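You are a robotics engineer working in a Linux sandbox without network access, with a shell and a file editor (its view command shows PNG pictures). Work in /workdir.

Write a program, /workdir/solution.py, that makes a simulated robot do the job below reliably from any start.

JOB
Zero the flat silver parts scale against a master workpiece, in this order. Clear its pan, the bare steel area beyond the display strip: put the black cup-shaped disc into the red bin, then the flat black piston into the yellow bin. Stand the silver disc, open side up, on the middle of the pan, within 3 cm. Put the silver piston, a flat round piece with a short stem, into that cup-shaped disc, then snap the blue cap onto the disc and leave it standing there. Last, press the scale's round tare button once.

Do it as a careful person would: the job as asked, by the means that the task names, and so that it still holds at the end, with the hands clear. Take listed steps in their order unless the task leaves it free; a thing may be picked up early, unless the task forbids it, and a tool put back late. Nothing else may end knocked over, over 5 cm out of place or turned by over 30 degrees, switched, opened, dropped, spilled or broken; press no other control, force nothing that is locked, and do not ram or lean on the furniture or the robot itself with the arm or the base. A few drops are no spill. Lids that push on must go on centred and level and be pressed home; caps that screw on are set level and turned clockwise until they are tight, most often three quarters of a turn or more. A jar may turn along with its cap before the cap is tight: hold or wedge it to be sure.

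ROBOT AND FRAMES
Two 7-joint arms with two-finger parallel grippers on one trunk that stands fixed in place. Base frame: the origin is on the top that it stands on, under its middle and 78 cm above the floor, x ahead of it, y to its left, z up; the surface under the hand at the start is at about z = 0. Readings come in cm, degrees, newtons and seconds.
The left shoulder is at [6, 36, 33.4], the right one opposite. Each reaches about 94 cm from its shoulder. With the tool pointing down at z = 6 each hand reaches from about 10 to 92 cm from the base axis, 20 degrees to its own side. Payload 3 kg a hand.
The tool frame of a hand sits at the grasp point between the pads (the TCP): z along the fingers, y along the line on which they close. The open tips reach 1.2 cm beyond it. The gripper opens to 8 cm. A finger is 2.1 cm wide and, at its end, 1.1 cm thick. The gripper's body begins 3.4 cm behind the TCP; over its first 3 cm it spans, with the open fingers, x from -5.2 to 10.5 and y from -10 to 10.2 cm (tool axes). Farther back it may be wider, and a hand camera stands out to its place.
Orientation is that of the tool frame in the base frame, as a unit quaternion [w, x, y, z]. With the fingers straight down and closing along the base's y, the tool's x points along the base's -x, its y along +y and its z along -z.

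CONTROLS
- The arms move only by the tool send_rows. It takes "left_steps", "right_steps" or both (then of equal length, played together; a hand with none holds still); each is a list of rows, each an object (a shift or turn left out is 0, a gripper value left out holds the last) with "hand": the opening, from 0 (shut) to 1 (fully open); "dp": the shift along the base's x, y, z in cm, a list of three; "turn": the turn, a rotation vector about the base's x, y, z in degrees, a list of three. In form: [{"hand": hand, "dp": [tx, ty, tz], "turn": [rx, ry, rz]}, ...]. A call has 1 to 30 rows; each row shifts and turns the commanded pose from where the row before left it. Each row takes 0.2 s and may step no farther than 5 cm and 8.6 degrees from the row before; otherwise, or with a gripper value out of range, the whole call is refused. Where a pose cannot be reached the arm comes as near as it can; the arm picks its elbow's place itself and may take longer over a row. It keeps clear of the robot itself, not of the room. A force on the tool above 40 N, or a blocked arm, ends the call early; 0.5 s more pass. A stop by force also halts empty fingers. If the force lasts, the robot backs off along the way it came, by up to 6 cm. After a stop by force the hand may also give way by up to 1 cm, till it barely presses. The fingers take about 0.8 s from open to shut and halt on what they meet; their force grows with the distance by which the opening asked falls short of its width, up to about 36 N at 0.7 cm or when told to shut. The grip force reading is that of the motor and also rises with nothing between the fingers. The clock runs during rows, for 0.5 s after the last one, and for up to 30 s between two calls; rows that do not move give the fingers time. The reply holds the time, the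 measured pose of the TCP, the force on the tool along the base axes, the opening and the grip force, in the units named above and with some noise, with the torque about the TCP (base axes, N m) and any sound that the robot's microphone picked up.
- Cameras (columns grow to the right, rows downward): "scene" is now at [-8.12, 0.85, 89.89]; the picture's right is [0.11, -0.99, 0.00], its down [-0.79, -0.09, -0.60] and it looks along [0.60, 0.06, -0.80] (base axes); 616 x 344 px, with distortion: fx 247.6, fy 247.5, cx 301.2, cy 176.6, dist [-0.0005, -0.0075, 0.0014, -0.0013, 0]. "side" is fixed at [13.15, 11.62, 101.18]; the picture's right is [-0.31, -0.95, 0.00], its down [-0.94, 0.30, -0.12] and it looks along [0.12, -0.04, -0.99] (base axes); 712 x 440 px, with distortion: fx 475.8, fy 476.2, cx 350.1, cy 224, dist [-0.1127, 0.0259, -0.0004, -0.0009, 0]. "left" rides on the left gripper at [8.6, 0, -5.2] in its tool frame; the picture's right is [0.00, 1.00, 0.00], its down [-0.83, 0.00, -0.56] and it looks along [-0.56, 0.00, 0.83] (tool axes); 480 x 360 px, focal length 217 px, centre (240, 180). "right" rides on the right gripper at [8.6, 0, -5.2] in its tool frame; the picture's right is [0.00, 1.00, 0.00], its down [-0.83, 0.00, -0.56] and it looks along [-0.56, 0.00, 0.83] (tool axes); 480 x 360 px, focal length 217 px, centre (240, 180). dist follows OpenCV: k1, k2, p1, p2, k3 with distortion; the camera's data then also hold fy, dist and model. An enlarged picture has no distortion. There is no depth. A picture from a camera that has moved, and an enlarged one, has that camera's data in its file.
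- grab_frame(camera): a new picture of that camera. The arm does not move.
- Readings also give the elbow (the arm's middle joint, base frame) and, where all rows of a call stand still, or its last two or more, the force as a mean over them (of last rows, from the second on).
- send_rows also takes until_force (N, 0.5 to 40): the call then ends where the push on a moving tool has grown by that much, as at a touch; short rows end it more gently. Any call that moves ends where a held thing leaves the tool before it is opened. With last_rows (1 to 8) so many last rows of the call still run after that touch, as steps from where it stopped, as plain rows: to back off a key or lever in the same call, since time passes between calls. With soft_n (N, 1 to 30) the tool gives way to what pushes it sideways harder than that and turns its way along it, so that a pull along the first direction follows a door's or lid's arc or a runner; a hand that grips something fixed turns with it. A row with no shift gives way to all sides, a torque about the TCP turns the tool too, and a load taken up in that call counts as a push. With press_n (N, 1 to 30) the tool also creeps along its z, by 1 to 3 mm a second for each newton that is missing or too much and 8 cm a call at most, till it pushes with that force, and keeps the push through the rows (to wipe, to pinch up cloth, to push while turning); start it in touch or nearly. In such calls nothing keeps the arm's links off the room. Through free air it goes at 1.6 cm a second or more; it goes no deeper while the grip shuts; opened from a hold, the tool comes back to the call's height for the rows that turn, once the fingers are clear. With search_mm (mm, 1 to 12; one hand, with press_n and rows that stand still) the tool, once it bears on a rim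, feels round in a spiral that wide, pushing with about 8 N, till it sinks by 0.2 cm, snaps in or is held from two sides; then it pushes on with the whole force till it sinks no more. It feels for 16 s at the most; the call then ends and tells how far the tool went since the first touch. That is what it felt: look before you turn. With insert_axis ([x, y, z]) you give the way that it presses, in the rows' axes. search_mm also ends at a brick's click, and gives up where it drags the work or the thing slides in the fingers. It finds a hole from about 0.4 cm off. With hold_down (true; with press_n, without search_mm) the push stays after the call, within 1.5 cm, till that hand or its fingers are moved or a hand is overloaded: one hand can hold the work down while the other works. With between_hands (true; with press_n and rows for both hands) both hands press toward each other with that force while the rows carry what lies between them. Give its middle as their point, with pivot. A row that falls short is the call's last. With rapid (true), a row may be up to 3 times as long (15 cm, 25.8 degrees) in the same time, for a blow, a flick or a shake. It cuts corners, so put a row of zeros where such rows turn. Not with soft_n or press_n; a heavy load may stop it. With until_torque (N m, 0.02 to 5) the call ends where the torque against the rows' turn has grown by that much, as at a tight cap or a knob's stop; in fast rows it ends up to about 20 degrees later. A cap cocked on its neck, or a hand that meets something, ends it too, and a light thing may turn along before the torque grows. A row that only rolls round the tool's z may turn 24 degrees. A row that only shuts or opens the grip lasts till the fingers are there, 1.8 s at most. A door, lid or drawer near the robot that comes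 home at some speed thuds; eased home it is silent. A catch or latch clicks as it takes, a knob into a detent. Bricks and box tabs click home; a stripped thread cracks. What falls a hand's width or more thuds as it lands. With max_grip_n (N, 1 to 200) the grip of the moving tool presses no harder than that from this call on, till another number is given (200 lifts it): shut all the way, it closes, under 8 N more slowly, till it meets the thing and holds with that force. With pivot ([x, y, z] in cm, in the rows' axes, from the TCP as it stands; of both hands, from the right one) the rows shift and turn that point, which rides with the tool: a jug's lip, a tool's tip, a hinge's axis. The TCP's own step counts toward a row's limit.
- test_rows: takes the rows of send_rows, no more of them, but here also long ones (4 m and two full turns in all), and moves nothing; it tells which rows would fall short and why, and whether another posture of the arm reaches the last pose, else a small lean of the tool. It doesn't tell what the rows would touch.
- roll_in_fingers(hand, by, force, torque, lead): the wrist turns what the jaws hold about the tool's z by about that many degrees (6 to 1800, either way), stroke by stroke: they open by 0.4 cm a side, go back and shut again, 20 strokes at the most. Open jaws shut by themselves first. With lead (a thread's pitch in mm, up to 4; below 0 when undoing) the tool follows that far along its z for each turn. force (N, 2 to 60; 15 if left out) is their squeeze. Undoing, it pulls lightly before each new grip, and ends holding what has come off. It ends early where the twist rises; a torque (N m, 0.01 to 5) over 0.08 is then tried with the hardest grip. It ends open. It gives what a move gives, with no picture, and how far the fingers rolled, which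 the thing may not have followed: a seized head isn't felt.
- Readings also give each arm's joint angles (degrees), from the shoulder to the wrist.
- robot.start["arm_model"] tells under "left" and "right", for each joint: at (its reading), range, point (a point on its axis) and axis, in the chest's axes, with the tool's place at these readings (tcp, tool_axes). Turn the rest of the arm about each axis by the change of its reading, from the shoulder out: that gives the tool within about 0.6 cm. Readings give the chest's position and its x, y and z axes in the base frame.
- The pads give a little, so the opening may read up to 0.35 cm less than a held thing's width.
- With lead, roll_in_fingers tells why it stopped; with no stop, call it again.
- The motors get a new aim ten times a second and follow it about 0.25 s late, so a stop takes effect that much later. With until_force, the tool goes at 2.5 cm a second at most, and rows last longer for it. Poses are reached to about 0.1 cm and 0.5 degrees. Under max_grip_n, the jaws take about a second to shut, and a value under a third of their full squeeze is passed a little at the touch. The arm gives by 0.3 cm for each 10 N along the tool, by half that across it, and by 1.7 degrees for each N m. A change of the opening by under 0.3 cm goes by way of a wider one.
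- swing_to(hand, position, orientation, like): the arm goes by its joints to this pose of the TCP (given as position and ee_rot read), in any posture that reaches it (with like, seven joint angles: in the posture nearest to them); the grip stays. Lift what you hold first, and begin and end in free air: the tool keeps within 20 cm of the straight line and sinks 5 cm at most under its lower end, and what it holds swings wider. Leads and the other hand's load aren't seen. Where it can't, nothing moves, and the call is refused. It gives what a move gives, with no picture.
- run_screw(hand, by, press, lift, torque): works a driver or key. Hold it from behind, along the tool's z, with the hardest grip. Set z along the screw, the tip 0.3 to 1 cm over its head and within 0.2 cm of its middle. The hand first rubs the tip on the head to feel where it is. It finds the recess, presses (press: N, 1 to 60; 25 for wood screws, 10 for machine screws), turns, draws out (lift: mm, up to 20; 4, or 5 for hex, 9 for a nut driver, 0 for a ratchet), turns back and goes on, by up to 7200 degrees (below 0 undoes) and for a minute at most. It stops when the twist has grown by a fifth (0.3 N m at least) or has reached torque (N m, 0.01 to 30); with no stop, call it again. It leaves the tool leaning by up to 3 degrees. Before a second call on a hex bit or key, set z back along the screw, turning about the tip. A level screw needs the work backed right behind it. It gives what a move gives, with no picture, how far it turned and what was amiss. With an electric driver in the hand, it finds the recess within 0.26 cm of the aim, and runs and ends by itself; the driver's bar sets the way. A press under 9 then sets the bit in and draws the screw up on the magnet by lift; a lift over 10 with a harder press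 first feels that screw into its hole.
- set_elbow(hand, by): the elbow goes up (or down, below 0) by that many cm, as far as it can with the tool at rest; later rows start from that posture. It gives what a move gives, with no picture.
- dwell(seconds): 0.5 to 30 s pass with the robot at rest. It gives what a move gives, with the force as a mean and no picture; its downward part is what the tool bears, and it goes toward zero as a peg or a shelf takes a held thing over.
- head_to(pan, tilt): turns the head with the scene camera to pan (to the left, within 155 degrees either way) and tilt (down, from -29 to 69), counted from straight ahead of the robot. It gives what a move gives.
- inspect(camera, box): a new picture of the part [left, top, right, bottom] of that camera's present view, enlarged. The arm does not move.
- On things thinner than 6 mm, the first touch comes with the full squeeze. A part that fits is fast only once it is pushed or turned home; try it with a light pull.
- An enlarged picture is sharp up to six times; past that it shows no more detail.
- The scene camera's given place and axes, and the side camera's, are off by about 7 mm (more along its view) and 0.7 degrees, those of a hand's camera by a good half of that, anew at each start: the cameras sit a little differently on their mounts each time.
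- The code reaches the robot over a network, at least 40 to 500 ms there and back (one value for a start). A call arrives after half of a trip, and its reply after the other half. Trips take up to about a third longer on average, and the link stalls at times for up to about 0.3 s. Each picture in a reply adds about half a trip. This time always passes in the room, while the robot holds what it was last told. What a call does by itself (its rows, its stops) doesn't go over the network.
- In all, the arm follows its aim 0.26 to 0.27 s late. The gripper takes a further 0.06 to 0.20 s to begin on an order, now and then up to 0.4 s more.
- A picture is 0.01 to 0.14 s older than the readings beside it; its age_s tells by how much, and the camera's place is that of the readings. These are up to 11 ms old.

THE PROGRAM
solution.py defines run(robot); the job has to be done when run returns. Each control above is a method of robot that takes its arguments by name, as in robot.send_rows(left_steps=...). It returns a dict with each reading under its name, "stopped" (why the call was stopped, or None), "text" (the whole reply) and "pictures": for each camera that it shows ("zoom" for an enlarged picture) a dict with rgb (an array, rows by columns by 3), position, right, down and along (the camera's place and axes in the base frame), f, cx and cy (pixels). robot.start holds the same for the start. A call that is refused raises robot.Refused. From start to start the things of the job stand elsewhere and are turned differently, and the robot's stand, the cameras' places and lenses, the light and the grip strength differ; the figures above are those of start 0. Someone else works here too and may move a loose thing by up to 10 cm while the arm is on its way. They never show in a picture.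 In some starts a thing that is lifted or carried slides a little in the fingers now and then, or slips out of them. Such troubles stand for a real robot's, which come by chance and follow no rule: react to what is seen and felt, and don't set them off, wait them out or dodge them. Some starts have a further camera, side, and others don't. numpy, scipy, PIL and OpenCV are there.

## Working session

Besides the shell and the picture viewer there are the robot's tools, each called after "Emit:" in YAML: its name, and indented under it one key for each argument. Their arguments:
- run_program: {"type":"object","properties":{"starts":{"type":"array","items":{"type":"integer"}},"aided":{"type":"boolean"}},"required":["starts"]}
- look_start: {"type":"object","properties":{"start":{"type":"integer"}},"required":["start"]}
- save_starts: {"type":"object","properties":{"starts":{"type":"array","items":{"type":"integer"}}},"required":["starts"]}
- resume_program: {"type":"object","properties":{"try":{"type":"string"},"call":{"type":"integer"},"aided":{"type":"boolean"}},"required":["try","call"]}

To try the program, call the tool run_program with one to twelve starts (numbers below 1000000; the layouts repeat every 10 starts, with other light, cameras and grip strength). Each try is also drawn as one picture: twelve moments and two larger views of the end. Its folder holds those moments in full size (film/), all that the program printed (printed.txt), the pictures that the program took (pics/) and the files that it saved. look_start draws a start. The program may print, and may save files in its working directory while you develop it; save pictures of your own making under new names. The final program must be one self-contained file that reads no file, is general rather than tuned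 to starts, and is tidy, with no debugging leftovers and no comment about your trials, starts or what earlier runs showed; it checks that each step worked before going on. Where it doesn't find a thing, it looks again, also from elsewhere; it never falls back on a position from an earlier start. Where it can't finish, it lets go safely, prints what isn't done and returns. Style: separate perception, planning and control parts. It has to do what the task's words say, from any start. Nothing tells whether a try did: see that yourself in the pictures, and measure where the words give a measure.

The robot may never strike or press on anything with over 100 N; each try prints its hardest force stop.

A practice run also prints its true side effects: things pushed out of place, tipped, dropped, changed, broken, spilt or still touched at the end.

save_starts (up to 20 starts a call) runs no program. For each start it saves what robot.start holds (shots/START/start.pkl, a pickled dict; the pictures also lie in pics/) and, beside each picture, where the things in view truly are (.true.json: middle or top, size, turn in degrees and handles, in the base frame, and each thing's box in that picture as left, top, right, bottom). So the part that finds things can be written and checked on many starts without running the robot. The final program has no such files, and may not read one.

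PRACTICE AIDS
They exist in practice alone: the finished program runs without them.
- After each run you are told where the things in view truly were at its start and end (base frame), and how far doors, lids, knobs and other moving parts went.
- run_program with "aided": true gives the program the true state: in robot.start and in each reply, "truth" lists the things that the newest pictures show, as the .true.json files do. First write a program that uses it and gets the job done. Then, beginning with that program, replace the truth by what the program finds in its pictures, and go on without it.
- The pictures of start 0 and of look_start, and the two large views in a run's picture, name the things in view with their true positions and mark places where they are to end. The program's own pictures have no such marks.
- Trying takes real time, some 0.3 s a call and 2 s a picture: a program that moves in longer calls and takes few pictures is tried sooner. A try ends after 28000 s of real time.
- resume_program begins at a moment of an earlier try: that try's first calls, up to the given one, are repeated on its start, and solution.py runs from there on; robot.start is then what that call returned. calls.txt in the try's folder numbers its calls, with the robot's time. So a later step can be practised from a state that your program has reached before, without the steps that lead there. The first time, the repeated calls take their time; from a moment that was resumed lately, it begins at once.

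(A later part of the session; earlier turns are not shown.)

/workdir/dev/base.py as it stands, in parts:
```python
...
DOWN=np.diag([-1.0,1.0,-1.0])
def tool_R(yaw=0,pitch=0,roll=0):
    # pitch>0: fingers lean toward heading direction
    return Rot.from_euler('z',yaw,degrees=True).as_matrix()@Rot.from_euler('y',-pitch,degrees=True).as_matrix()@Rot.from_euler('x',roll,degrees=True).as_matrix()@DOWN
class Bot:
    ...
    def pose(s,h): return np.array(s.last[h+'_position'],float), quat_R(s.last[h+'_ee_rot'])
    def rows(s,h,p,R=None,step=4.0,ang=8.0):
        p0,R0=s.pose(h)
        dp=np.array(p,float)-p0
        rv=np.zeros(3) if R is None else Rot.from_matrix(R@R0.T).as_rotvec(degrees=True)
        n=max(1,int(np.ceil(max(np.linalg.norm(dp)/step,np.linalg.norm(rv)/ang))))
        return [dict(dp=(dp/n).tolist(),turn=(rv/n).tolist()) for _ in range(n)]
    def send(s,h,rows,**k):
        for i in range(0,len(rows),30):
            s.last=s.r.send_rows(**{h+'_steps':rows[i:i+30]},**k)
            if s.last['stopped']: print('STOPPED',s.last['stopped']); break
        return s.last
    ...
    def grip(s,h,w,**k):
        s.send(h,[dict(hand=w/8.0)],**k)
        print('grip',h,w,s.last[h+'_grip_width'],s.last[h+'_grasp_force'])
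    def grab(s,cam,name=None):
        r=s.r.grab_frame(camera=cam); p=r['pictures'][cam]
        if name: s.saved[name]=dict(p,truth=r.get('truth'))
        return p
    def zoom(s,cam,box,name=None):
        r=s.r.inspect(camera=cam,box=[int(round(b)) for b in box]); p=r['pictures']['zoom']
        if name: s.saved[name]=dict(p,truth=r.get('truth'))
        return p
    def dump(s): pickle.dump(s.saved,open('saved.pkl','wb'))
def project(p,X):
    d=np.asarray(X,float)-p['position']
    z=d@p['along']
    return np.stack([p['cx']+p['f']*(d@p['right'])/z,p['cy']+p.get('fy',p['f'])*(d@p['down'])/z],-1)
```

Emit:
run_program:
  starts: [0]

```text
start 0: the program ran to its end; ended at 37 s after 31 calls; force stops 0; side effects: none; picture: runs/003_start0/film.png
truly, at the start (base frame, cm): disc middle [30.8, 6.7, 2.9], turned -151.0 degrees; rejects bin middle [39.5, 31.0, 2.5], turned -84.0 degrees; piston middle [36.3, 13.3, 2.6], turned -117.0 degrees; pistons bin middle [49.5, -13.6, 2.5], turned 88.0 degrees; disc middle [25.3, 22.3, 1.3], turned 169.0 degrees; parts scale pan top [33.3, 10.2, 1.8], turned -90.0 degrees; piston middle [48.0, 10.4, 0.8], turned -123.0 degrees; parts scale tare button middle [25.3, 5.0, 1.9], slid to -0.0 (shut 0.0, open 0.2); pallet plate middle [59.5, 9.8, 13.0], turned 0.0 degrees; disc middle [56.4, 16.1, 16.1], turned 0.0 degrees; emergency stop middle [49.0, 44.9, 8.1], slid to 0.0 (shut 0.0, open 0.8); conveyor start button middle [43.2, 48.8, 6.0], slid to -0.0 (shut 0.0, open 0.4); conveyor stop button middle [43.2, 44.9, 6.0], slid to -0.0 (shut 0.0, open 0.4); belt speed dial middle [44.1, 53.5, 6.4], turned to 0.0 degrees (shut -45.0, open 45.0); main switch middle [49.6, 60.3, 6.4], turned to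 90.0 degrees (shut 0.0, open 90.0); pallet gate middle [47.1, 70.0, 13.5], slid to 0.0 (shut 0.0, open 2.4)
truly, at the end (base frame, cm): disc middle [30.8, 6.7, 2.9], turned -151.0 degrees; rejects bin middle [39.5, 31.0, 2.5], turned -84.0 degrees; piston middle [36.3, 13.3, 2.6], turned -117.0 degrees; pistons bin middle [49.5, -13.6, 2.5], turned 88.0 degrees; disc middle [25.3, 22.3, 1.3], turned 169.0 degrees; parts scale pan top [33.3, 10.2, 1.8], turned -90.0 degrees; piston middle [48.0, 10.4, 0.8], turned -123.0 degrees; parts scale tare button middle [25.3, 5.0, 1.9], slid to -0.0 (shut 0.0, open 0.2); disc middle [56.4, 16.1, 16.1], turned 0.0 degrees; pallet plate middle [59.5, 9.8, 13.0], turned 0.0 degrees; parts scale middle [31.5, 10.2, 0.9], turned -90.0 degrees; cap middle [42.0, -1.8, 0.4], turned 0.0 degrees; emergency stop middle [49.0, 44.9, 8.1], slid to 0.0 (shut 0.0, open 0.8); conveyor start button middle [43.2, 48.8, 6.0], slid to -0.0 (shut 0.0, open 0.4); conveyor stop button middle [43.2, 44.9, 6.0], slid to -0.0 (shut 0.0, open 0.4); belt speed dial middle [44.1, 53.5, 6.4], turned to 0.0 degrees (shut -45.0, open 45.0)
truly, parts that move: parts scale tare button slides from 0 (shut) to 2 (open) mm: -0 at the start, -0 to -0 on the way, -0 at the end; emergency stop slides from 0 (shut) to 8 (open) mm: 0 at the start, 0 to 0 on the way, 0 at the end; conveyor start button slides from 0 (shut) to 4 (open) mm: -0 at the start, -0 to -0 on the way, -0 at the end; conveyor stop button slides from 0 (shut) to 4 (open) mm: -0 at the start, -0 to -0 on the way, -0 at the end; belt speed dial turns from -45 (shut) to 45 (open) degrees: 0 at the start, 0 to 0 on the way, 0 at the end; main switch turns from 0 (shut) to 90 (open) degrees: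 90 at the start, 90 to 90 on the way, 90 at the end; pallet gate slides from 0 (shut) to 24 (open) mm: 0 at the start, 0 to 0 on the way, 0 at the end; destination switch turns from -45 (shut) to 45 (open) degrees: -45 at the start, -45 to -45 on the way, -45 at the end
move right [ 40 -10  30] -> [ 40.09 -10.21  29.96] ang err None [-0.1, -0.6, 0.4] [30.1, -18.7, 6.8, 143.8, 2.6, 54.6, 35.1]
1.0
every row is in reach
move right [30 15 40] -> [29.76 15.18 40.16] ang err 0.36 [0.1, 0.0, 0.3] [67.4, -12.5, -9.1, 142.1, 135.3, 47.9, -59.1]
move right [30 15 40] -> [29.99 14.98 40.02] ang err 0.2 [0.5, -0.5, 0.3] [67.1, -12.4, -9.4, 142.5, 135.1, 49.0, -59.2]
every row is in reach
move right [30 15 40] -> [30.11 14.97 39.85] ang err 0.28 [-0.5, 0.2, 0.9] [74.7, -12.6, -16.8, 142.2, 134.6, 47.8, 30.2]
move right [30 15 40] -> [29.99 15.04 40.08] ang err 0.16 [-0.2, -0.1, 0.0] [74.7, -12.8, -16.6, 142.1, 134.7, 47.4, 30.0]
grip right 0 0.0 28.1
grip right 8 7.97 0.0
move right [35  0 30] -> [35.11  0.12 30.  ] ang err 0.2 [-0.7, 0.2, -0.3] [58.1, -12.2, -6.8, 137.2, -1.9, 55.0, 52.5]
move right [37 10 25] -> [36.79  9.81 24.94] ang err 0.27 [0.3, 0.3, 0.1] [59.4, 4.2, -1.6, 127.8, -12.0, 43.3, 66.1]
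move right [40 10 16] -> [40.1   9.96 16.02] ang err 0.24 [-0.2, -0.1, 0.3] [61.5, 16.3, -7.0, 126.8, -12.2, 31.6, 64.9]
move right [37 10 25] -> [36.88 10.11 24.96] ang err 0.4 [-0.8, 0.0, -0.8] [63.1, 4.6, -5.2, 127.5, -12.2, 42.9, 66.5]
move right [39 25 25] -> [38.99 24.99 25.08] ang err 0.33 [-0.4, 0.2, 0.0] [64.9, 27.4, -1.8, 93.6, -9.6, 55.2, 68.7]
move right [42 25 20] -> [42.07 25.13 20.18] ang err 0.26 [0.1, -0.2, -0.3] [62.9, 33.4, -2.2, 91.7, -9.6, 50.3, 67.1]
move right [39 25 25] -> [38.96 24.9  24.65] ang err 0.31 [0.9, 0.0, 0.9] [64.9, 27.5, -1.7, 94.2, -10.3, 54.3, 69.2]
move right [ 42 -15  25] -> [ 42.09 -15.01  25.23] ang err 0.7 [-1.1, 0.2, -0.4] [48.2, -20.5, -20.6, 154.5, -0.2, 37.1, -42.1]
move right [ 45 -15  18] -> [ 45.   -15.04  17.9 ] ang err 0.8 [-0.7, -0.5, 0.1] [51.8, -5.0, -24.5, 152.4, 10.3, 25.6, -51.3]
move right [ 42 -15  25] -> [ 41.85 -15.01  24.96] ang err 0.58 [0.8, -0.4, -0.2] [47.5, -20.4, -19.5, 154.9, -1.1, 36.9, -40.4]
move right [39  5 25] -> [38.99  5.02 24.88] ang err 0.27 [-0.3, 0.0, 0.3] [50.3, 5.3, -1.2, 123.6, 8.7, 57.8, 44.0]
move right [42  5 30] -> [42.18  4.91 30.02] ang err 0.44 [0.7, -0.4, -0.5] [48.4, 5.2, -2.1, 115.7, 7.9, 66.0, 42.4]
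move right [39  5 25] -> [38.88  5.03 25.08] ang err 0.74 [-0.9, 0.0, 0.6] [49.4, 5.1, -0.5, 123.7, 9.6, 58.0, 43.7]
```

```bash
cd /workdir; ls runs/003_start0; cat > dev/hand.py <<'E'
import sys; sys.path.insert(0,'dev')
from base import *
S=pickle.load(open('runs/003_start0/saved.pkl','rb'))
out=[]
for k,ax in [('a',0),('b',1),('c',1),('d',1)]:
    p=S[k]; im=p['rgb'].copy(); t,R=p['pose']
    im=cv2.resize(im,None,fx=1.3,fy=1.3)
    st=1 if k=='d' else 5
    for a in np.arange(-15,16,st):
        P=[t+R[:,ax]*a+R[:,2]*z for z in (-30,5)]
        u=(project(p,P)*1.3).astype(int); cv2.line(im,tuple(u[0]),tuple(u[1]),(0,255,0) if a else (255,0,0),1)
    for z in np.arange(-30,6,st):
        P=[t+R[:,ax]*a+R[:,2]*z for a in (-15,15)]
        u=(project(p,P)*1.3).astype(int); cv2.line(im,tuple(u[0]),tuple(u[1]),(0,255,0) if z else (255,0,0),1)
    out.append(im[:570])
cv2.imwrite('dev/m.png',np.vstack([np.hstack(out[:2]),np.hstack(out[2:])])[:,:,::-1])
cv2.imwrite('dev/m2.png',cv2.resize(np.vstack([np.hstack([S['v0']['rgb'],S['v1']['rgb']]),np.hstack([S['v2']['rgb'],S['v3']['rgb']])]),None,fx=1.6,fy=1.6,interpolation=cv2.INTER_CUBIC)[:,:,::-1])
E
python3 dev/hand.py
```

```text
calls.txt
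film
film.png
pics
printed.txt
saved.pkl
solution.py
```

View /workdir/dev/m.png

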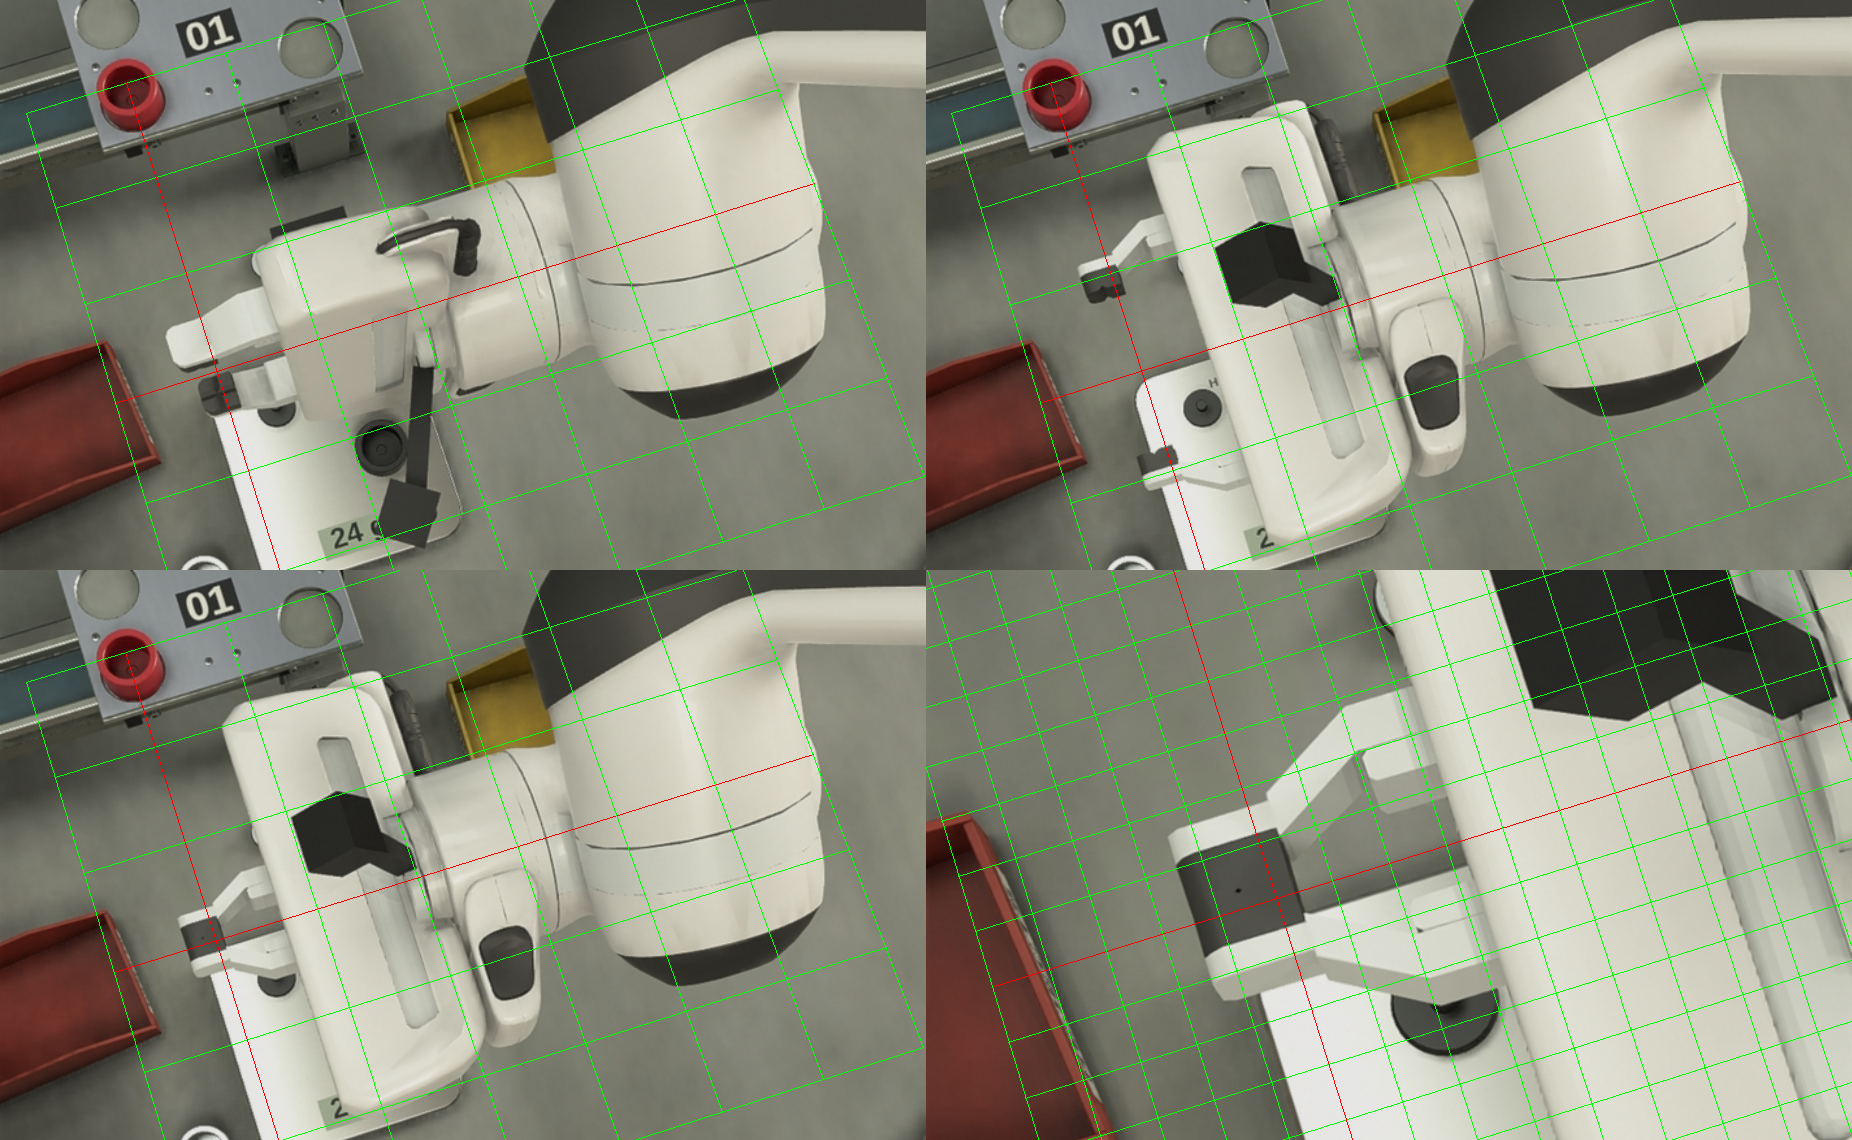

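View /workdir/dev/m2.png

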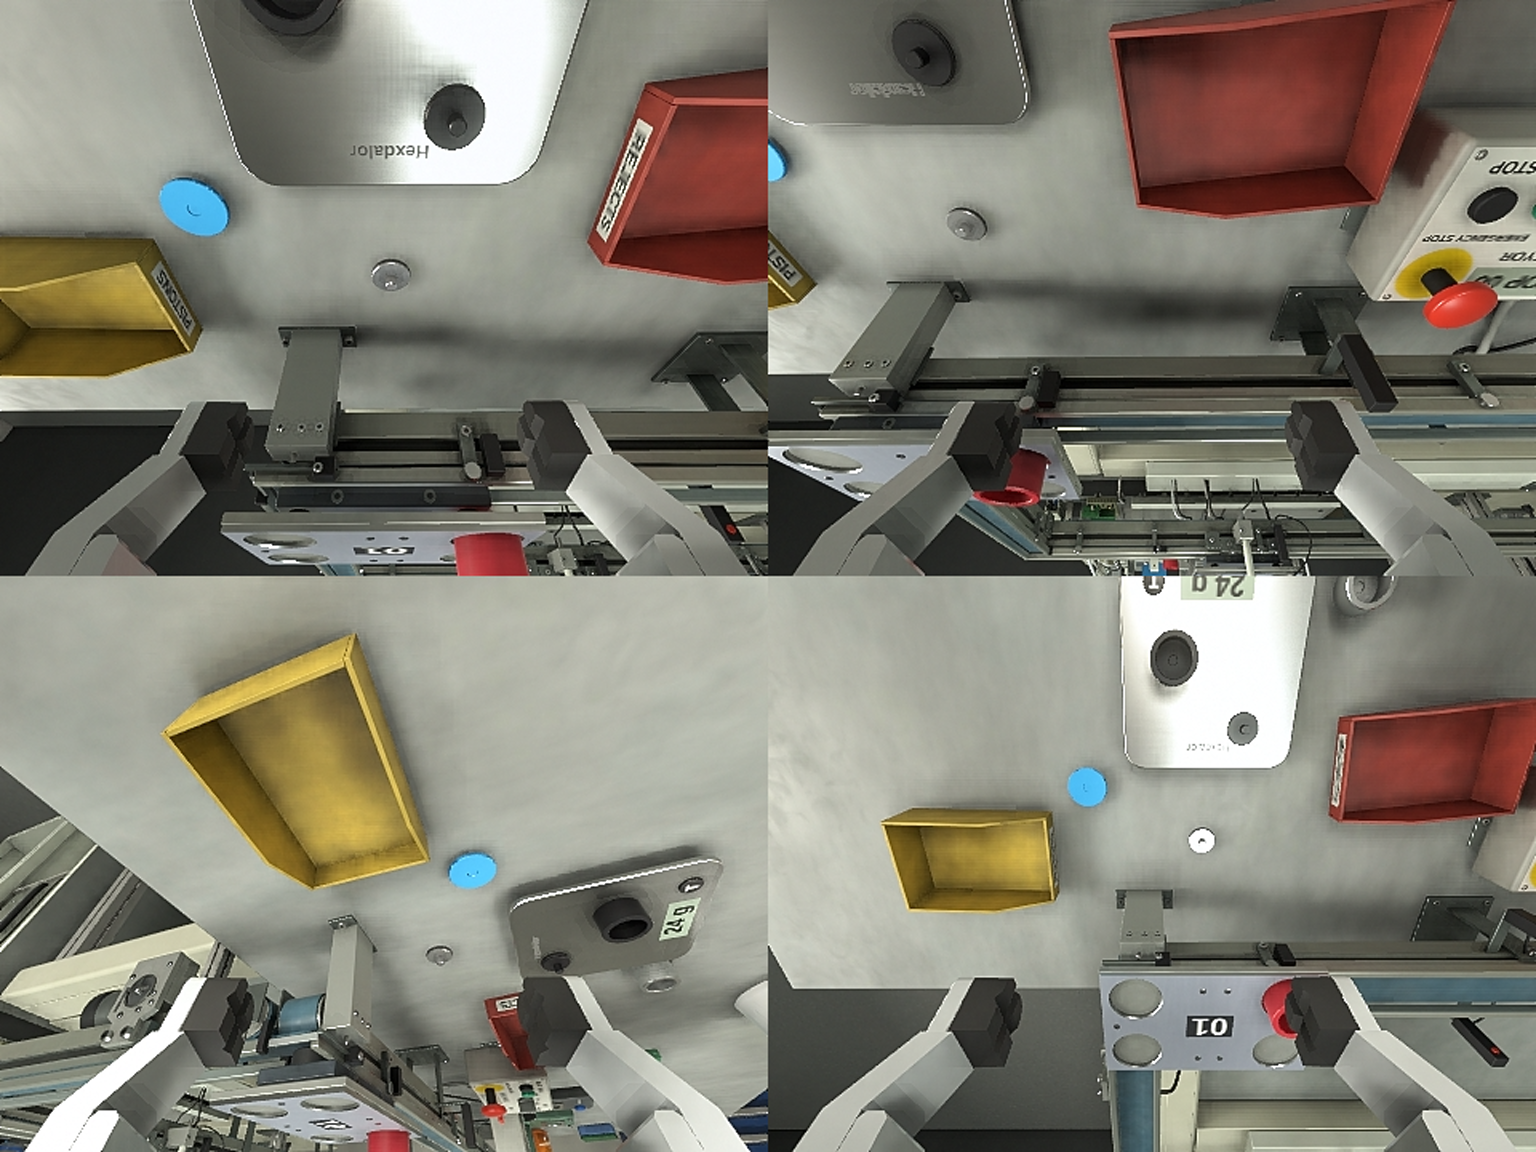

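```bash
cd /workdir; cat > dev/tri.py <<'E'
import sys; sys.path.insert(0,'dev')
from base import *
S=pickle.load(open('runs/003_start0/saved.pkl','rb'))
def ray(p,u):
    d=p['along']+p['right']*(u[0]-p['cx'])/p['f']+p['down']*(u[1]-p['cy'])/p['f']; return d/np.linalg.norm(d)
def tri(obs):
    A=np.zeros((3,3));b=np.zeros(3)
    for k,u in obs.items():
        p=S[k]; d=ray(p,np.array(u)/1.6); M=np.eye(3)-np.outer(d,d); A+=M; b+=M@p['position']
    X=np.linalg.solve(A,b)
    return X.round(1),[np.round(project(S[k],X)*1.6-u,0) for k,u in obs.items()]
print('legtop',tri(dict(v0=(267,452),v1=(62,388),v3=(354,379))))
print('legtop2',tri(dict(v0=(333,452),v1=(127,392),v3=(397,379))))
print('foot',tri(dict(v0=(279,327),v3=(348,315))),tri(dict(v0=(355,327),v3=(404,315),v1=(192,282))))
print('pallet',tri(dict(v0=(221,516),v3=(332,399))))
print('sensor',tri(dict(v0=(470,470),v1=(259,402))))
print('sensor2',tri(dict(v1=(612,405),v3=(762,349))))
print('piston',tri(dict(v0=(390,275),v1=(198,224),v2=(440,380),v3=(434,264))))
print('panel corner',tri(dict(v1=(612,298),v3=(733,306))))
print('bin low corner',tri(dict(v0=(588,242),v1=(372,205),v3=(562,243))))
print('bin mid',tri(dict(v0=(730,282),v1=(458,217),v3=(662,247))))
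E
python3 dev/tri.py
cat > dev/kin.py <<'E'
import sys; sys.path.insert(0,'dev')
from base import *
class Chain:
    def __init__(s,start,h):
        m=start['arm_model'][h]; s.at=np.array(m['at']); s.rng=np.array(m['range']); s.pt=np.array(m['point'])+start['chest position']; s.ax=np.array(m['axis']); s.ax/=np.linalg.norm(s.ax,axis=1)[:,None]
        s.tcp=np.array(m['tcp'])+start['chest position']; s.R=np.array(m['tool_axes']).T
    def fk(s,q):
        R=np.eye(3); t=np.zeros(3); P=[];A=[]
        for i in range(7):
            P.append(R@s.pt[i]+t); A.append(R@s.ax[i])
            r=Rot.from_rotvec(s.ax[i]*np.radians(q[i]-s.at[i])).as_matrix()
            t=t+R@(s.pt[i]-r@s.pt[i]); R=R@r
        return R@s.tcp+t,R@s.R,np.array(P),np.array(A)
if __name__=='__main__':
    for st in (0,3,8):
      d=pickle.load(open(f'shots/{st}/start.pkl','rb'))
      for h in ('left','right'):
        c=Chain(d,h); p,R,P,A=c.fk(np.zeros(7)); print(h,p.round(2),R.round(3).tolist(),P.round(2).tolist(),A.round(3).tolist())
    d=pickle.load(open(f'shots/0/start.pkl','rb'))
    c=Chain(d,'right')
    print(c.fk([43.5, 16.0, 16.1, 130.6, -7.9, 34.3, 65.5])[0],[32.71,10.19,13.71])
    print(c.fk([67.1, -12.4, -9.4, 142.5, 135.1, 49.0, -59.2])[0],[29.99,14.98,40.02])
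    print(c.fk([33.4, -28.8, 9.0, 168.5, 6.9, 39.9, 36.1])[0],[30.15,-15,20.29])
E
python3 dev/kin.py
```

```text
legtop (array([55.5,  2. , 10.7]), [array([1., 3.]), array([ 3., -0.]), array([-2., -3.])])
legtop2 (array([56. ,  6.3, 10.5]), [array([-2.,  3.]), array([ 2., -3.]), array([1., 0.])])
foot (array([55. ,  0.6, -0.1]), [array([0., 0.]), array([-0., -0.])]) (array([54.8,  7.4,  0.1]), [array([-0.,  1.]), array([-0., -0.]), array([ 1., -1.])])
pallet (array([54.7,  0.6, 14.4]), [array([3., 1.]), array([-2., -1.])])
sensor (array([56.6, 15.9, 11.3]), [array([-0., -0.]), array([-0.,  0.])])
sensor2 (array([51. , 37.1, 13.5]), [array([-21., -15.]), array([21.,  6.])])
piston (array([48.1, 10.5,  0.6]), [array([1., 0.]), array([-1., -1.]), array([-1.,  1.]), array([ 0., -1.])])
panel corner (array([51.4, 41.9,  5. ]), [array([-8., -7.]), array([9., 4.])])
bin low corner (array([46. , 24.3,  0.2]), [array([-1.,  8.]), array([ 0., -9.]), array([-1.,  1.])])
bin mid (array([44.3, 29.9,  5.7]), [array([10.,  5.]), array([ 4., -0.]), array([-9., -1.])])
left [ -2.79  36.01 124.1 ] [[1.0, -0.0, 0.0], [0.0, 1.0, 0.0], [-0.0, -0.0, 1.0]] [[6.0, 36.0, 33.4], [6.0, 36.0, 33.4], [6.01, 36.0, 65.0], [14.25, 36.0, 65.0], [6.0, 36.0, 103.4], [6.0, 36.0, 103.4], [-2.79, 36.01, 114.1]] [[0.0, 0.0, -1.0], [0.0, 1.0, 0.0], [-0.0, -0.0, -1.0], [0.0, 1.0, -0.0], [-0.0, -0.0, -1.0], [0.0, 1.0, -0.0], [-0.0, -0.0, -1.0]]
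right [ -2.8  -36.01 124.1 ] [[1.0, -0.0, -0.0], [0.0, 1.0, -0.0], [0.0, 0.0, 1.0]] [[6.0, -36.0, 33.4], [6.0, -36.0, 33.4], [6.0, -36.0, 65.0], [14.26, -36.0, 65.01], [6.01, -36.0, 103.4], [6.01, -36.0, 103.4], [-2.8, -36.01, 114.1]] [[0.0, 0.0, 1.0], [-0.0, 1.0, 0.0], [0.0, 0.0, 1.0], [-0.0, 1.0, 0.0], [-0.0, -0.0, 1.0], [-0.0, 1.0, 0.0], [-0.0, -0.0, 1.0]]
left [ -2.79  36.   124.11] [[1.0, 0.0, -0.0], [-0.0, 1.0, 0.0], [0.0, -0.0, 1.0]] [[6.01, 36.0, 33.4], [6.01, 36.0, 33.4], [6.01, 36.0, 65.0], [14.26, 36.0, 65.0], [6.0, 36.0, 103.41], [6.0, 36.0, 103.41], [-2.79, 36.0, 114.11]] [[0.0, 0.0, -1.0], [0.0, 1.0, 0.0], [-0.0, -0.0, -1.0], [0.0, 1.0, 0.0], [-0.0, 0.0, -1.0], [0.0, 1.0, -0.0], [0.0, -0.0, -1.0]]
right [ -2.79 -36.   124.1 ] [[1.0, -0.0, 0.0], [0.0, 1.0, 0.0], [-0.0, -0.0, 1.0]] [[6.01, -36.0, 33.4], [6.01, -36.0, 33.4], [6.01, -36.0, 65.0], [14.26, -36.0, 65.0], [6.01, -36.0, 103.4], [6.01, -36.0, 103.4], [-2.79, -36.0, 114.1]] [[0.0, 0.0, 1.0], [0.0, 1.0, 0.0], [0.0, 0.0, 1.0], [-0.0, 1.0, -0.0], [0.0, 0.0, 1.0], [-0.0, 1.0, -0.0], [0.0, 0.0, 1.0]]
left [ -2.81  36.   124.1 ] [[1.0, -0.0, -0.0], [0.0, 1.0, 0.0], [0.0, -0.0, 1.0]] [[6.0, 36.0, 33.4], [6.0, 36.0, 33.4], [5.99, 36.0, 65.01], [14.25, 35.99, 65.0], [6.0, 36.0, 103.4], [6.0, 36.0, 103.4], [-2.81, 36.0, 114.1]] [[0.0, 0.0, -1.0], [0.0, 1.0, 0.0], [-0.0, -0.0, -1.0], [0.0, 1.0, -0.0], [-0.0, -0.0, -1.0], [0.0, 1.0, -0.0], [0.0, -0.0, -1.0]]
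right [ -2.8  -36.   124.11] [[1.0, 0.0, -0.0], [-0.0, 1.0, -0.0], [0.0, 0.0, 1.0]] [[6.0, -36.0, 33.4], [6.0, -36.0, 33.4], [6.0, -36.0, 65.01], [14.25, -36.0, 65.01], [6.0, -36.0, 103.41], [6.0, -36.0, 103.41], [-2.8, -36.0, 114.11]] [[0.0, 0.0, 1.0], [0.0, 1.0, 0.0], [0.0, -0.0, 1.0], [0.0, 1.0, 0.0], [-0.0, -0.0, 1.0], [0.0, 1.0, 0.0], [-0.0, -0.0, 1.0]]
[32.71558613 10.23229828 13.74826421] [32.71, 10.19, 13.71]
[30.00998434 14.96744141 40.01033003] [29.99, 14.98, 40.02]
[ 30.20912716 -14.99943183  20.33036174] [30.15, -15, 20.29]
```

```bash
cd /workdir; cat >> dev/base.py <<'E'
def _go(s,h,p,R=None,step=4.0):
    s.send(h,s.rows(h,p,R,step)+[{},{}])
    q,Q=s.pose(h)
    print('go',h,np.round(p,2),'->',q,'ang err',None if R is None else round(np.degrees(Rot.from_matrix(R@Q.T).magnitude()),2),s.last[h+'_wrist_force'],s.last[h+'_grip_width'])
Bot.go=_go
def _look(s,h,X,rad,name=None):
    t,R=s.pose(h)
    p=dict(position=t+R@[8.6,0,-5.2],right=R[:,1],down=R@[-.8263,0,-.5632],along=R@[-.5632,0,.8263],f=217,cx=240,cy=180)
    a=np.linspace(0,2*np.pi,16)
    u=project(p,np.array(X)+rad*np.c_[np.cos(a),np.sin(a),0*a]); lo,hi=u.min(0),u.max(0); c=(lo+hi)/2; w=max((hi-lo)[0]/2,(hi-lo)[1]*2/3,40)
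    c=np.clip(c,[w,w*.75],[480-w,360-w*.75])
    z=s.zoom(h,[c[0]-w,c[1]-w*.75,c[0]+w,c[1]+w*.75],name)
    if name: s.saved[name]['pose']=(t,R); s.saved[name]['X']=X; s.saved[name]['grip']=s.last[h+'_grip_width']
    return z
Bot.look=_look
def _touch(s,h,d,f=3,step=0.1,**k):
    s.send(h,[dict(dp=[0,0,-step])]*int(round(d/step)),until_force=f,**k)
    print('touch',s.last[h+'_position'],s.last[h+'_wrist_force'],s.last[h+'_moment'],s.last['clock'],[l for l in s.last['text'].split('\n') if not l.startswith(('left','right','chest','head','clock'))])
Bot.touch=_touch
def _truth(s,names=('disc','piston','cap')):
    r=s.r.grab_frame(camera='side')
    print('TRUTH',[(t['name'],t['centre'],t.get('tilt')) for t in r.get('truth',[]) if t['name'] in names])
Bot.truth=_truth
E
cat dev/base.py > solution.py; cat >> solution.py <<'E'
def run(robot):
    b=Bot(robot); h='right'
    b.go(h,[36,-10,25]); b.grip(h,0); b.go(h,[34,-12,2.5],DOWN); b.touch(h,2); print(robot.dwell(seconds=1)['text']); b.go(h,[34,-12,5]); b.grip(h,6)
    b.go(h,[34,-12,2.0],DOWN); b.touch(h,2); b.go(h,[34,-12,12])
    # calibration views
    objs=dict(cap=(42,-1.8,0.8),pis=(48,10.4,0.6),cup=(25.3,22.3,2.0),bd=(30.8,6.7,3.5),bp=(36.3,13.3,2.3),tare=(25.3,5,2.1))
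    k=0
    for name,yaws in [('cap',(0,70,140,-40)),('cup',(0,70,140)),('pis',(0,)),('bd',(0,90)),('bp',(0,90)),('tare',(45,120))]:
        X=np.array(objs[name])
        for yaw in yaws:
            for off,dz in ((0,9),(6,9),(-1,5)):
                if name=='pis': off=-4+off/3; dz+=1
                d=np.array([np.cos(np.radians(yaw)),np.sin(np.radians(yaw)),0])
                P=X+d*off+[0,0,dz]
                if name=='cap' and P[0]>43: continue
                b.go(h,P,tool_R(yaw))
                b.look(h,X,2.6 if name not in('pis','bp','tare') else 2,f'{name}_{k}'); k+=1
            b.go(h,b.pose(h)[0]*[1,1,0]+[0,0,12])
    # cap
    R=tool_R(-20)
    b.go(h,[42,-1.8,12],R); b.go(h,[42,-1.8,3],R); b.go(h,[42,-1.8,1.4],R,step=1)
    b.grip(h,0,max_grip_n=15); b.look(h,(42,-1.8,.6),2.6,'heldcap')
    b.go(h,[42,-1.8,5],R,step=1);b.look(h,(42,-1.8,4.2),2.6,'heldcap2'); b.go(h,[35,0,30],R)
    R2=np.array([[-1,0,0],[0,0,1],[0,1,0]],float).T
    b.go(h,[20,11.6,55],R2)
    R3=Rot.from_euler('y',90,degrees=True).as_matrix()@R2
    b.go(h,[20,11.6,55],R3)
    p=b.grab('side'); u=project(p,b.pose('right')[0]+[0,1,0])
    b.zoom('side',[u[0]-59,u[1]-36,u[0]+59,u[1]+36],'capside'); b.saved['capside']['pose']=b.pose('right')
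    R4=Rot.from_euler('x',40,degrees=True).as_matrix()@R3
    b.go(h,[20,11.6,55],R4)
    b.zoom('side',[u[0]-59,u[1]-36,u[0]+59,u[1]+36],'capside2'); b.saved['capside2']['pose']=b.pose('right')
    b.dump()
E
```

```text
(no output)
```

Emit:
run_program:
  starts: [0]
  aided: true

```text
start 0: the program crashed; ended at 49 s after 34 calls; force stops 0; side effects: none; picture: runs/004_start0/film.png
truly, at the start (base frame, cm): disc middle [30.8, 6.7, 2.9], turned -151.0 degrees; rejects bin middle [39.5, 31.0, 2.5], turned -84.0 degrees; piston middle [36.3, 13.3, 2.6], turned -117.0 degrees; pistons bin middle [49.5, -13.6, 2.5], turned 88.0 degrees; disc middle [25.3, 22.3, 1.3], turned 169.0 degrees; parts scale pan top [33.3, 10.2, 1.8], turned -90.0 degrees; piston middle [48.0, 10.4, 0.8], turned -123.0 degrees; parts scale tare button middle [25.3, 5.0, 1.9], slid to -0.0 (shut 0.0, open 0.2); pallet plate middle [59.5, 9.8, 13.0], turned 0.0 degrees; disc middle [56.4, 16.1, 16.1], turned 0.0 degrees; emergency stop middle [49.0, 44.9, 8.1], slid to 0.0 (shut 0.0, open 0.8); conveyor start button middle [43.2, 48.8, 6.0], slid to -0.0 (shut 0.0, open 0.4); conveyor stop button middle [43.2, 44.9, 6.0], slid to -0.0 (shut 0.0, open 0.4); belt speed dial middle [44.1, 53.5, 6.4], turned to 0.0 degrees (shut -45.0, open 45.0); main switch middle [49.6, 60.3, 6.4], turned to 90.0 degrees (shut 0.0, open 90.0); pallet gate middle [47.1, 70.0, 13.5], slid to 0.0 (shut 0.0, open 2.4)
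truly, at the end (base frame, cm): disc middle [30.8, 6.7, 2.9], turned -151.0 degrees; rejects bin middle [39.5, 31.0, 2.5], turned -84.0 degrees; piston middle [36.3, 13.3, 2.6], turned -117.0 degrees; pistons bin middle [49.5, -13.6, 2.5], turned 88.0 degrees; disc middle [25.3, 22.3, 1.3], turned 169.0 degrees; parts scale pan top [33.3, 10.2, 1.8], turned -90.0 degrees; piston middle [48.0, 10.4, 0.8], turned -123.0 degrees; parts scale tare button middle [25.3, 5.0, 1.9], slid to -0.0 (shut 0.0, open 0.2); cap middle [42.0, -1.8, 0.4], turned 0.0 degrees; parts scale middle [31.5, 10.2, 0.9], turned -90.0 degrees; pallet plate middle [59.5, 9.8, 13.0], turned 0.0 degrees; disc middle [56.4, 16.1, 16.1], turned 0.0 degrees; emergency stop middle [49.0, 44.9, 8.1], slid to 0.0 (shut 0.0, open 0.8); conveyor start button middle [43.2, 48.8, 6.0], slid to -0.0 (shut 0.0, open 0.4); conveyor stop button middle [43.2, 44.9, 6.0], slid to -0.0 (shut 0.0, open 0.4); belt speed dial middle [44.1, 53.5, 6.4], turned to 0.0 degrees (shut -45.0, open 45.0)
truly, parts that move: parts scale tare button slides from 0 (shut) to 2 (open) mm: -0 at the start, -0 to -0 on the way, -0 at the end; emergency stop slides from 0 (shut) to 8 (open) mm: 0 at the start, 0 to 0 on the way, 0 at the end; conveyor start button slides from 0 (shut) to 4 (open) mm: -0 at the start, -0 to -0 on the way, -0 at the end; conveyor stop button slides from 0 (shut) to 4 (open) mm: -0 at the start, -0 to -0 on the way, -0 at the end; belt speed dial turns from -45 (shut) to 45 (open) degrees: 0 at the start, 0 to 0 on the way, 0 at the end; main switch turns from 0 (shut) to 90 (open) degrees: 90 at the start, 90 to 90 on the way, 90 at the end; pallet gate slides from 0 (shut) to 24 (open) mm: 0 at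 the start, 0 to 0 on the way, 0 at the end; destination switch turns from -45 (shut) to 45 (open) degrees: -45 at the start, -45 to -45 on the way, -45 at the end
ed pose now lies on the row's line, as far along as the tool got
touch [34.03, -11.94, 1.21] [0.3, 1.0, -0.3] [-0.01, 0.01, 0.04] 18.5 ["stopped in row 11 (right hand): the force on the tool changed by as much as was asked; the commanded pose now lies on the row's line, as far along as the tool got"]
go right [ 34 -12  12] -> [ 33.86 -12.21  11.94] ang err None [-0.3, 1.0, 0.0] 6.01
go right [42.  -1.8  9.8] -> [42.07 -1.67  9.76] ang err 0.0 [-0.1, 0.3, -0.2] 6.01
go right [41.  -1.8  5.8] -> [40.94 -1.71  5.82] ang err 0.0 [0.2, -0.7, -0.2] 6.01
go right [40.94 -1.71 12.  ] -> [40.94 -1.79 12.18] ang err None [0.2, -1.0, -0.2] 6.01
go right [42.  -1.8  9.8] -> [42.18 -1.69  9.8 ] ang err 0.17 [-0.5, 1.4, -1.1] 6.01
go right [41.66 -2.74  5.8 ] -> [41.63 -2.77  5.58] ang err 0.26 [1.4, 0.1, 0.5] 6.01
go right [41.63 -2.77 12.  ] -> [41.59 -2.88 12.15] ang err None [0.2, 0.3, 0.5] 6.01
go right [42.  -1.8  9.8] -> [42.01 -1.79  9.86] ang err 0.23 [0.2, -0.8, 0.1] 6.01
go right [37.4   2.06  9.8 ] -> [37.32  2.13  9.73] ang err 0.29 [0.3, -0.9, 0.0] 6.01
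go right [42.77 -2.44  5.8 ] -> [42.9  -2.4   5.77] ang err 0.23 [0.2, -0.3, 0.3] 6.01
go right [42.9 -2.4 12. ] -> [42.99 -2.51 11.99] ang err None [-0.8, -0.8, -0.3] 6.01
go right [42.  -1.8  9.8] -> [42.09 -1.86 10.09] ang err 18.67 [0.0, 0.3, -0.5] 6.01
go right [41.23 -1.16  5.8 ] -> [42.05 -1.84 10.07] ang err 18.67 [0.5, -0.1, -0.4] 6.01
go right [42.05 -1.84 12.  ] -> [42.12 -1.87 11.98] ang err None [-0.5, 0.2, -0.5] 6.01
go right [25.3 22.3 11. ] -> [42.1  -1.75 12.02] ang err 58.67 [0.1, 0.9, 1.1] 6.01
Traceback (most recent call last):
  File "solution.py", line 83, in run
    b.look(h,X,2.6 if name not in('pis','bp','tare') else 2,f'{name}_{k}'); k+=1
    ~~~~~~^^^^^^^^^^^^^^^^^^^^^^^^^^^^^^^^^^^^^^^^^^^^^^^^^^^^^^^^^^^^^^^^
  File "solution.py", line 55, in _look
    z=s.zoom(h,[c[0]-w,c[1]-w*.75,c[0]+w,c[1]+w*.75],name)
  File "solution.py", line 36, in zoom
    r=s.r.inspect(camera=cam,box=[int(round(b)) for b in box]); p=r['pictures']['zoom']
Refused: -77688 is not a number from 0 to 480
```

```bash
cd /workdir; cut -c1-330 runs/004_start0/printed.txt | grep -v '^go\|^left\|^chest' | head -60
```

```text
grip right 0 0.0 28.1
STOPPED stopped in row 15 (right hand): the force on the tool changed by as much as was asked; the commanded pose now lies on the row's line, as far along as the tool got
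touch [33.84, -11.95, 1.19] [0.2, 0.9, 0.8] [-0.02, -0.05, 0.04] 10.0 ["stopped in row 15 (right hand): the force on the tool changed by as much as was asked; the commanded pose now lies on the row's line, as far along as the tool got"]
clock: 11.7
right_position: [33.84, -11.95, 1.19]
right_ee_rot: [0.0, 0.0, 1.0, 0.0]
right_wrist_force: [-0.1, -0.3, -0.1]
right_mean force: [0.05, -0.09, 0.16]
right_moment: [0.02, 0.03, -0.05]
right_grip_width: 0.0
right_grasp_force: 28.1
right_joint angles: [36.6, 20.6, 1.0, 157.8, -13.0, 1.6, 50.6]
right_elbow: [20.74, -24.7, 60.17]
head pan, tilt: [6.2, 52.9]
grip right 6 6.01 0.0
STOPPED stopped in row 11 (right hand): the force on the tool changed by as much as was asked; the commanded pose now lies on the row's line, as far along as the tool got
touch [34.03, -11.94, 1.21] [0.3, 1.0, -0.3] [-0.01, 0.01, 0.04] 18.5 ["stopped in row 11 (right hand): the force on the tool changed by as much as was asked; the commanded pose now lies on the row's line, as far along as the tool got"]
Traceback (most recent call last):
  File "solution.py", line 83, in run
    b.look(h,X,2.6 if name not in('pis','bp','tare') else 2,f'{name}_{k}'); k+=1
    ~~~~~~^^^^^^^^^^^^^^^^^^^^^^^^^^^^^^^^^^^^^^^^^^^^^^^^^^^^^^^^^^^^^^^^
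  File "solution.py", line 55, in _look
    z=s.zoom(h,[c[0]-w,c[1]-w*.75,c[0]+w,c[1]+w*.75],name)
  File "solution.py", line 36, in zoom
    r=s.r.inspect(camera=cam,box=[int(round(b)) for b in box]); p=r['pictures']['zoom']
Refused: -77688 is not a number from 0 to 480
```

```bash
cd /workdir; cat >> dev/base.py <<'E'
def _yawto(s,h,P,yaw):
    t,R=s.pose(h); y0=np.degrees(np.arctan2(-R[1,0],-R[0,0]))
    if y0<-100: y0+=360
    if abs(yaw-y0)>100: s.go(h,(t+np.array(P))/2,tool_R((yaw+y0)/2))
    s.go(h,P,tool_R(yaw))
Bot.yawto=_yawto
E
cat dev/base.py > solution.py; cat >> solution.py <<'E'
def run(robot):
    b=Bot(robot); h='right'
    b.go(h,[36,-10,25]); b.go(h,[34,0,12])
    p0=b.pose(h)[0]; cmd=np.zeros(3)
    for d in [(0,0,0),(.02,0,0),(.02,0,0),(.05,0,0),(-.05,0,0),(-.05,0,0),(0,.05,0),(0,.05,0),(0,-.1,0),(0,0,-1),(0,0,-1),(0,0,-.2),(0,0,-.2),(0,0,0),(3,0,0),(0,0,0),(-3,0,0),(0,0,0),(0,3,0),(0,-3,0),(0,0,2.4),(0,0,0)]:
        b.send(h,[dict(dp=list(d)),{},{}]); cmd+=d
        print('cmd',cmd.round(2),'err',(b.pose(h)[0]-p0-cmd).round(2),b.last['right_ee_rot'],b.last['clock'])
    objs=dict(cap=(42,-1.8,0.8),pis=(48,10.4,0.6),cup=(25.3,22.3,2.0),bd=(30.8,6.7,3.5),bp=(36.3,13.3,2.3),tare=(25.3,5,2.1))
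    k=0
    for name,yaws in [('cap',(0,70,140,-30)),('cup',(0,70,140)),('pis',(0,)),('bd',(0,90)),('bp',(0,90)),('tare',(45,120))]:
        X=np.array(objs[name])
        for yaw in yaws:
            for off,dz in ((0,9),(6,9),(-1,5)):
                if name=='pis': off=-4+off/3; dz+=1
                d=np.array([np.cos(np.radians(yaw)),np.sin(np.radians(yaw)),0])
                P=X+d*off+[0,0,dz]
                if name=='cap' and P[0]>43: continue
                b.yawto(h,P,yaw)
                b.look(h,X,2.6 if name not in('pis','bp','tare') else 2,f'{name}_{k}'); k+=1
            b.go(h,b.pose(h)[0]*[1,1,0]+[0,0,12])
    b.dump()
    # cap
    R=tool_R(-20)
    b.yawto(h,[42,-1.8,12],-20); b.go(h,[42,-1.8,3],R); b.go(h,[42,-1.8,1.35],R,step=1)
    b.grip(h,0,max_grip_n=15); b.look(h,(42,-1.8,.6),2.6,'heldcap')
    b.go(h,[42,-1.8,5],R,step=1);b.look(h,(42,-1.8,4.2),2.6,'heldcap2'); b.go(h,[35,0,30],R)
    R2=np.array([[-1,0,0],[0,0,1],[0,1,0]],float).T
    b.go(h,[20,11.6,55],R2)
    R3=Rot.from_euler('y',90,degrees=True).as_matrix()@R2
    b.go(h,[20,11.6,55],R3)
    p=b.grab('side'); u=project(p,b.pose('right')[0]+[0,1,0])
    b.zoom('side',[u[0]-59,u[1]-36,u[0]+59,u[1]+36],'capside'); b.saved['capside']['pose']=b.pose('right')
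    R4=Rot.from_euler('x',40,degrees=True).as_matrix()@R3
    b.go(h,[20,11.6,55],R4)
    b.zoom('side',[u[0]-59,u[1]-36,u[0]+59,u[1]+36],'capside2'); b.saved['capside2']['pose']=b.pose('right')
    b.dump()
E
```

```text
(no output)
```

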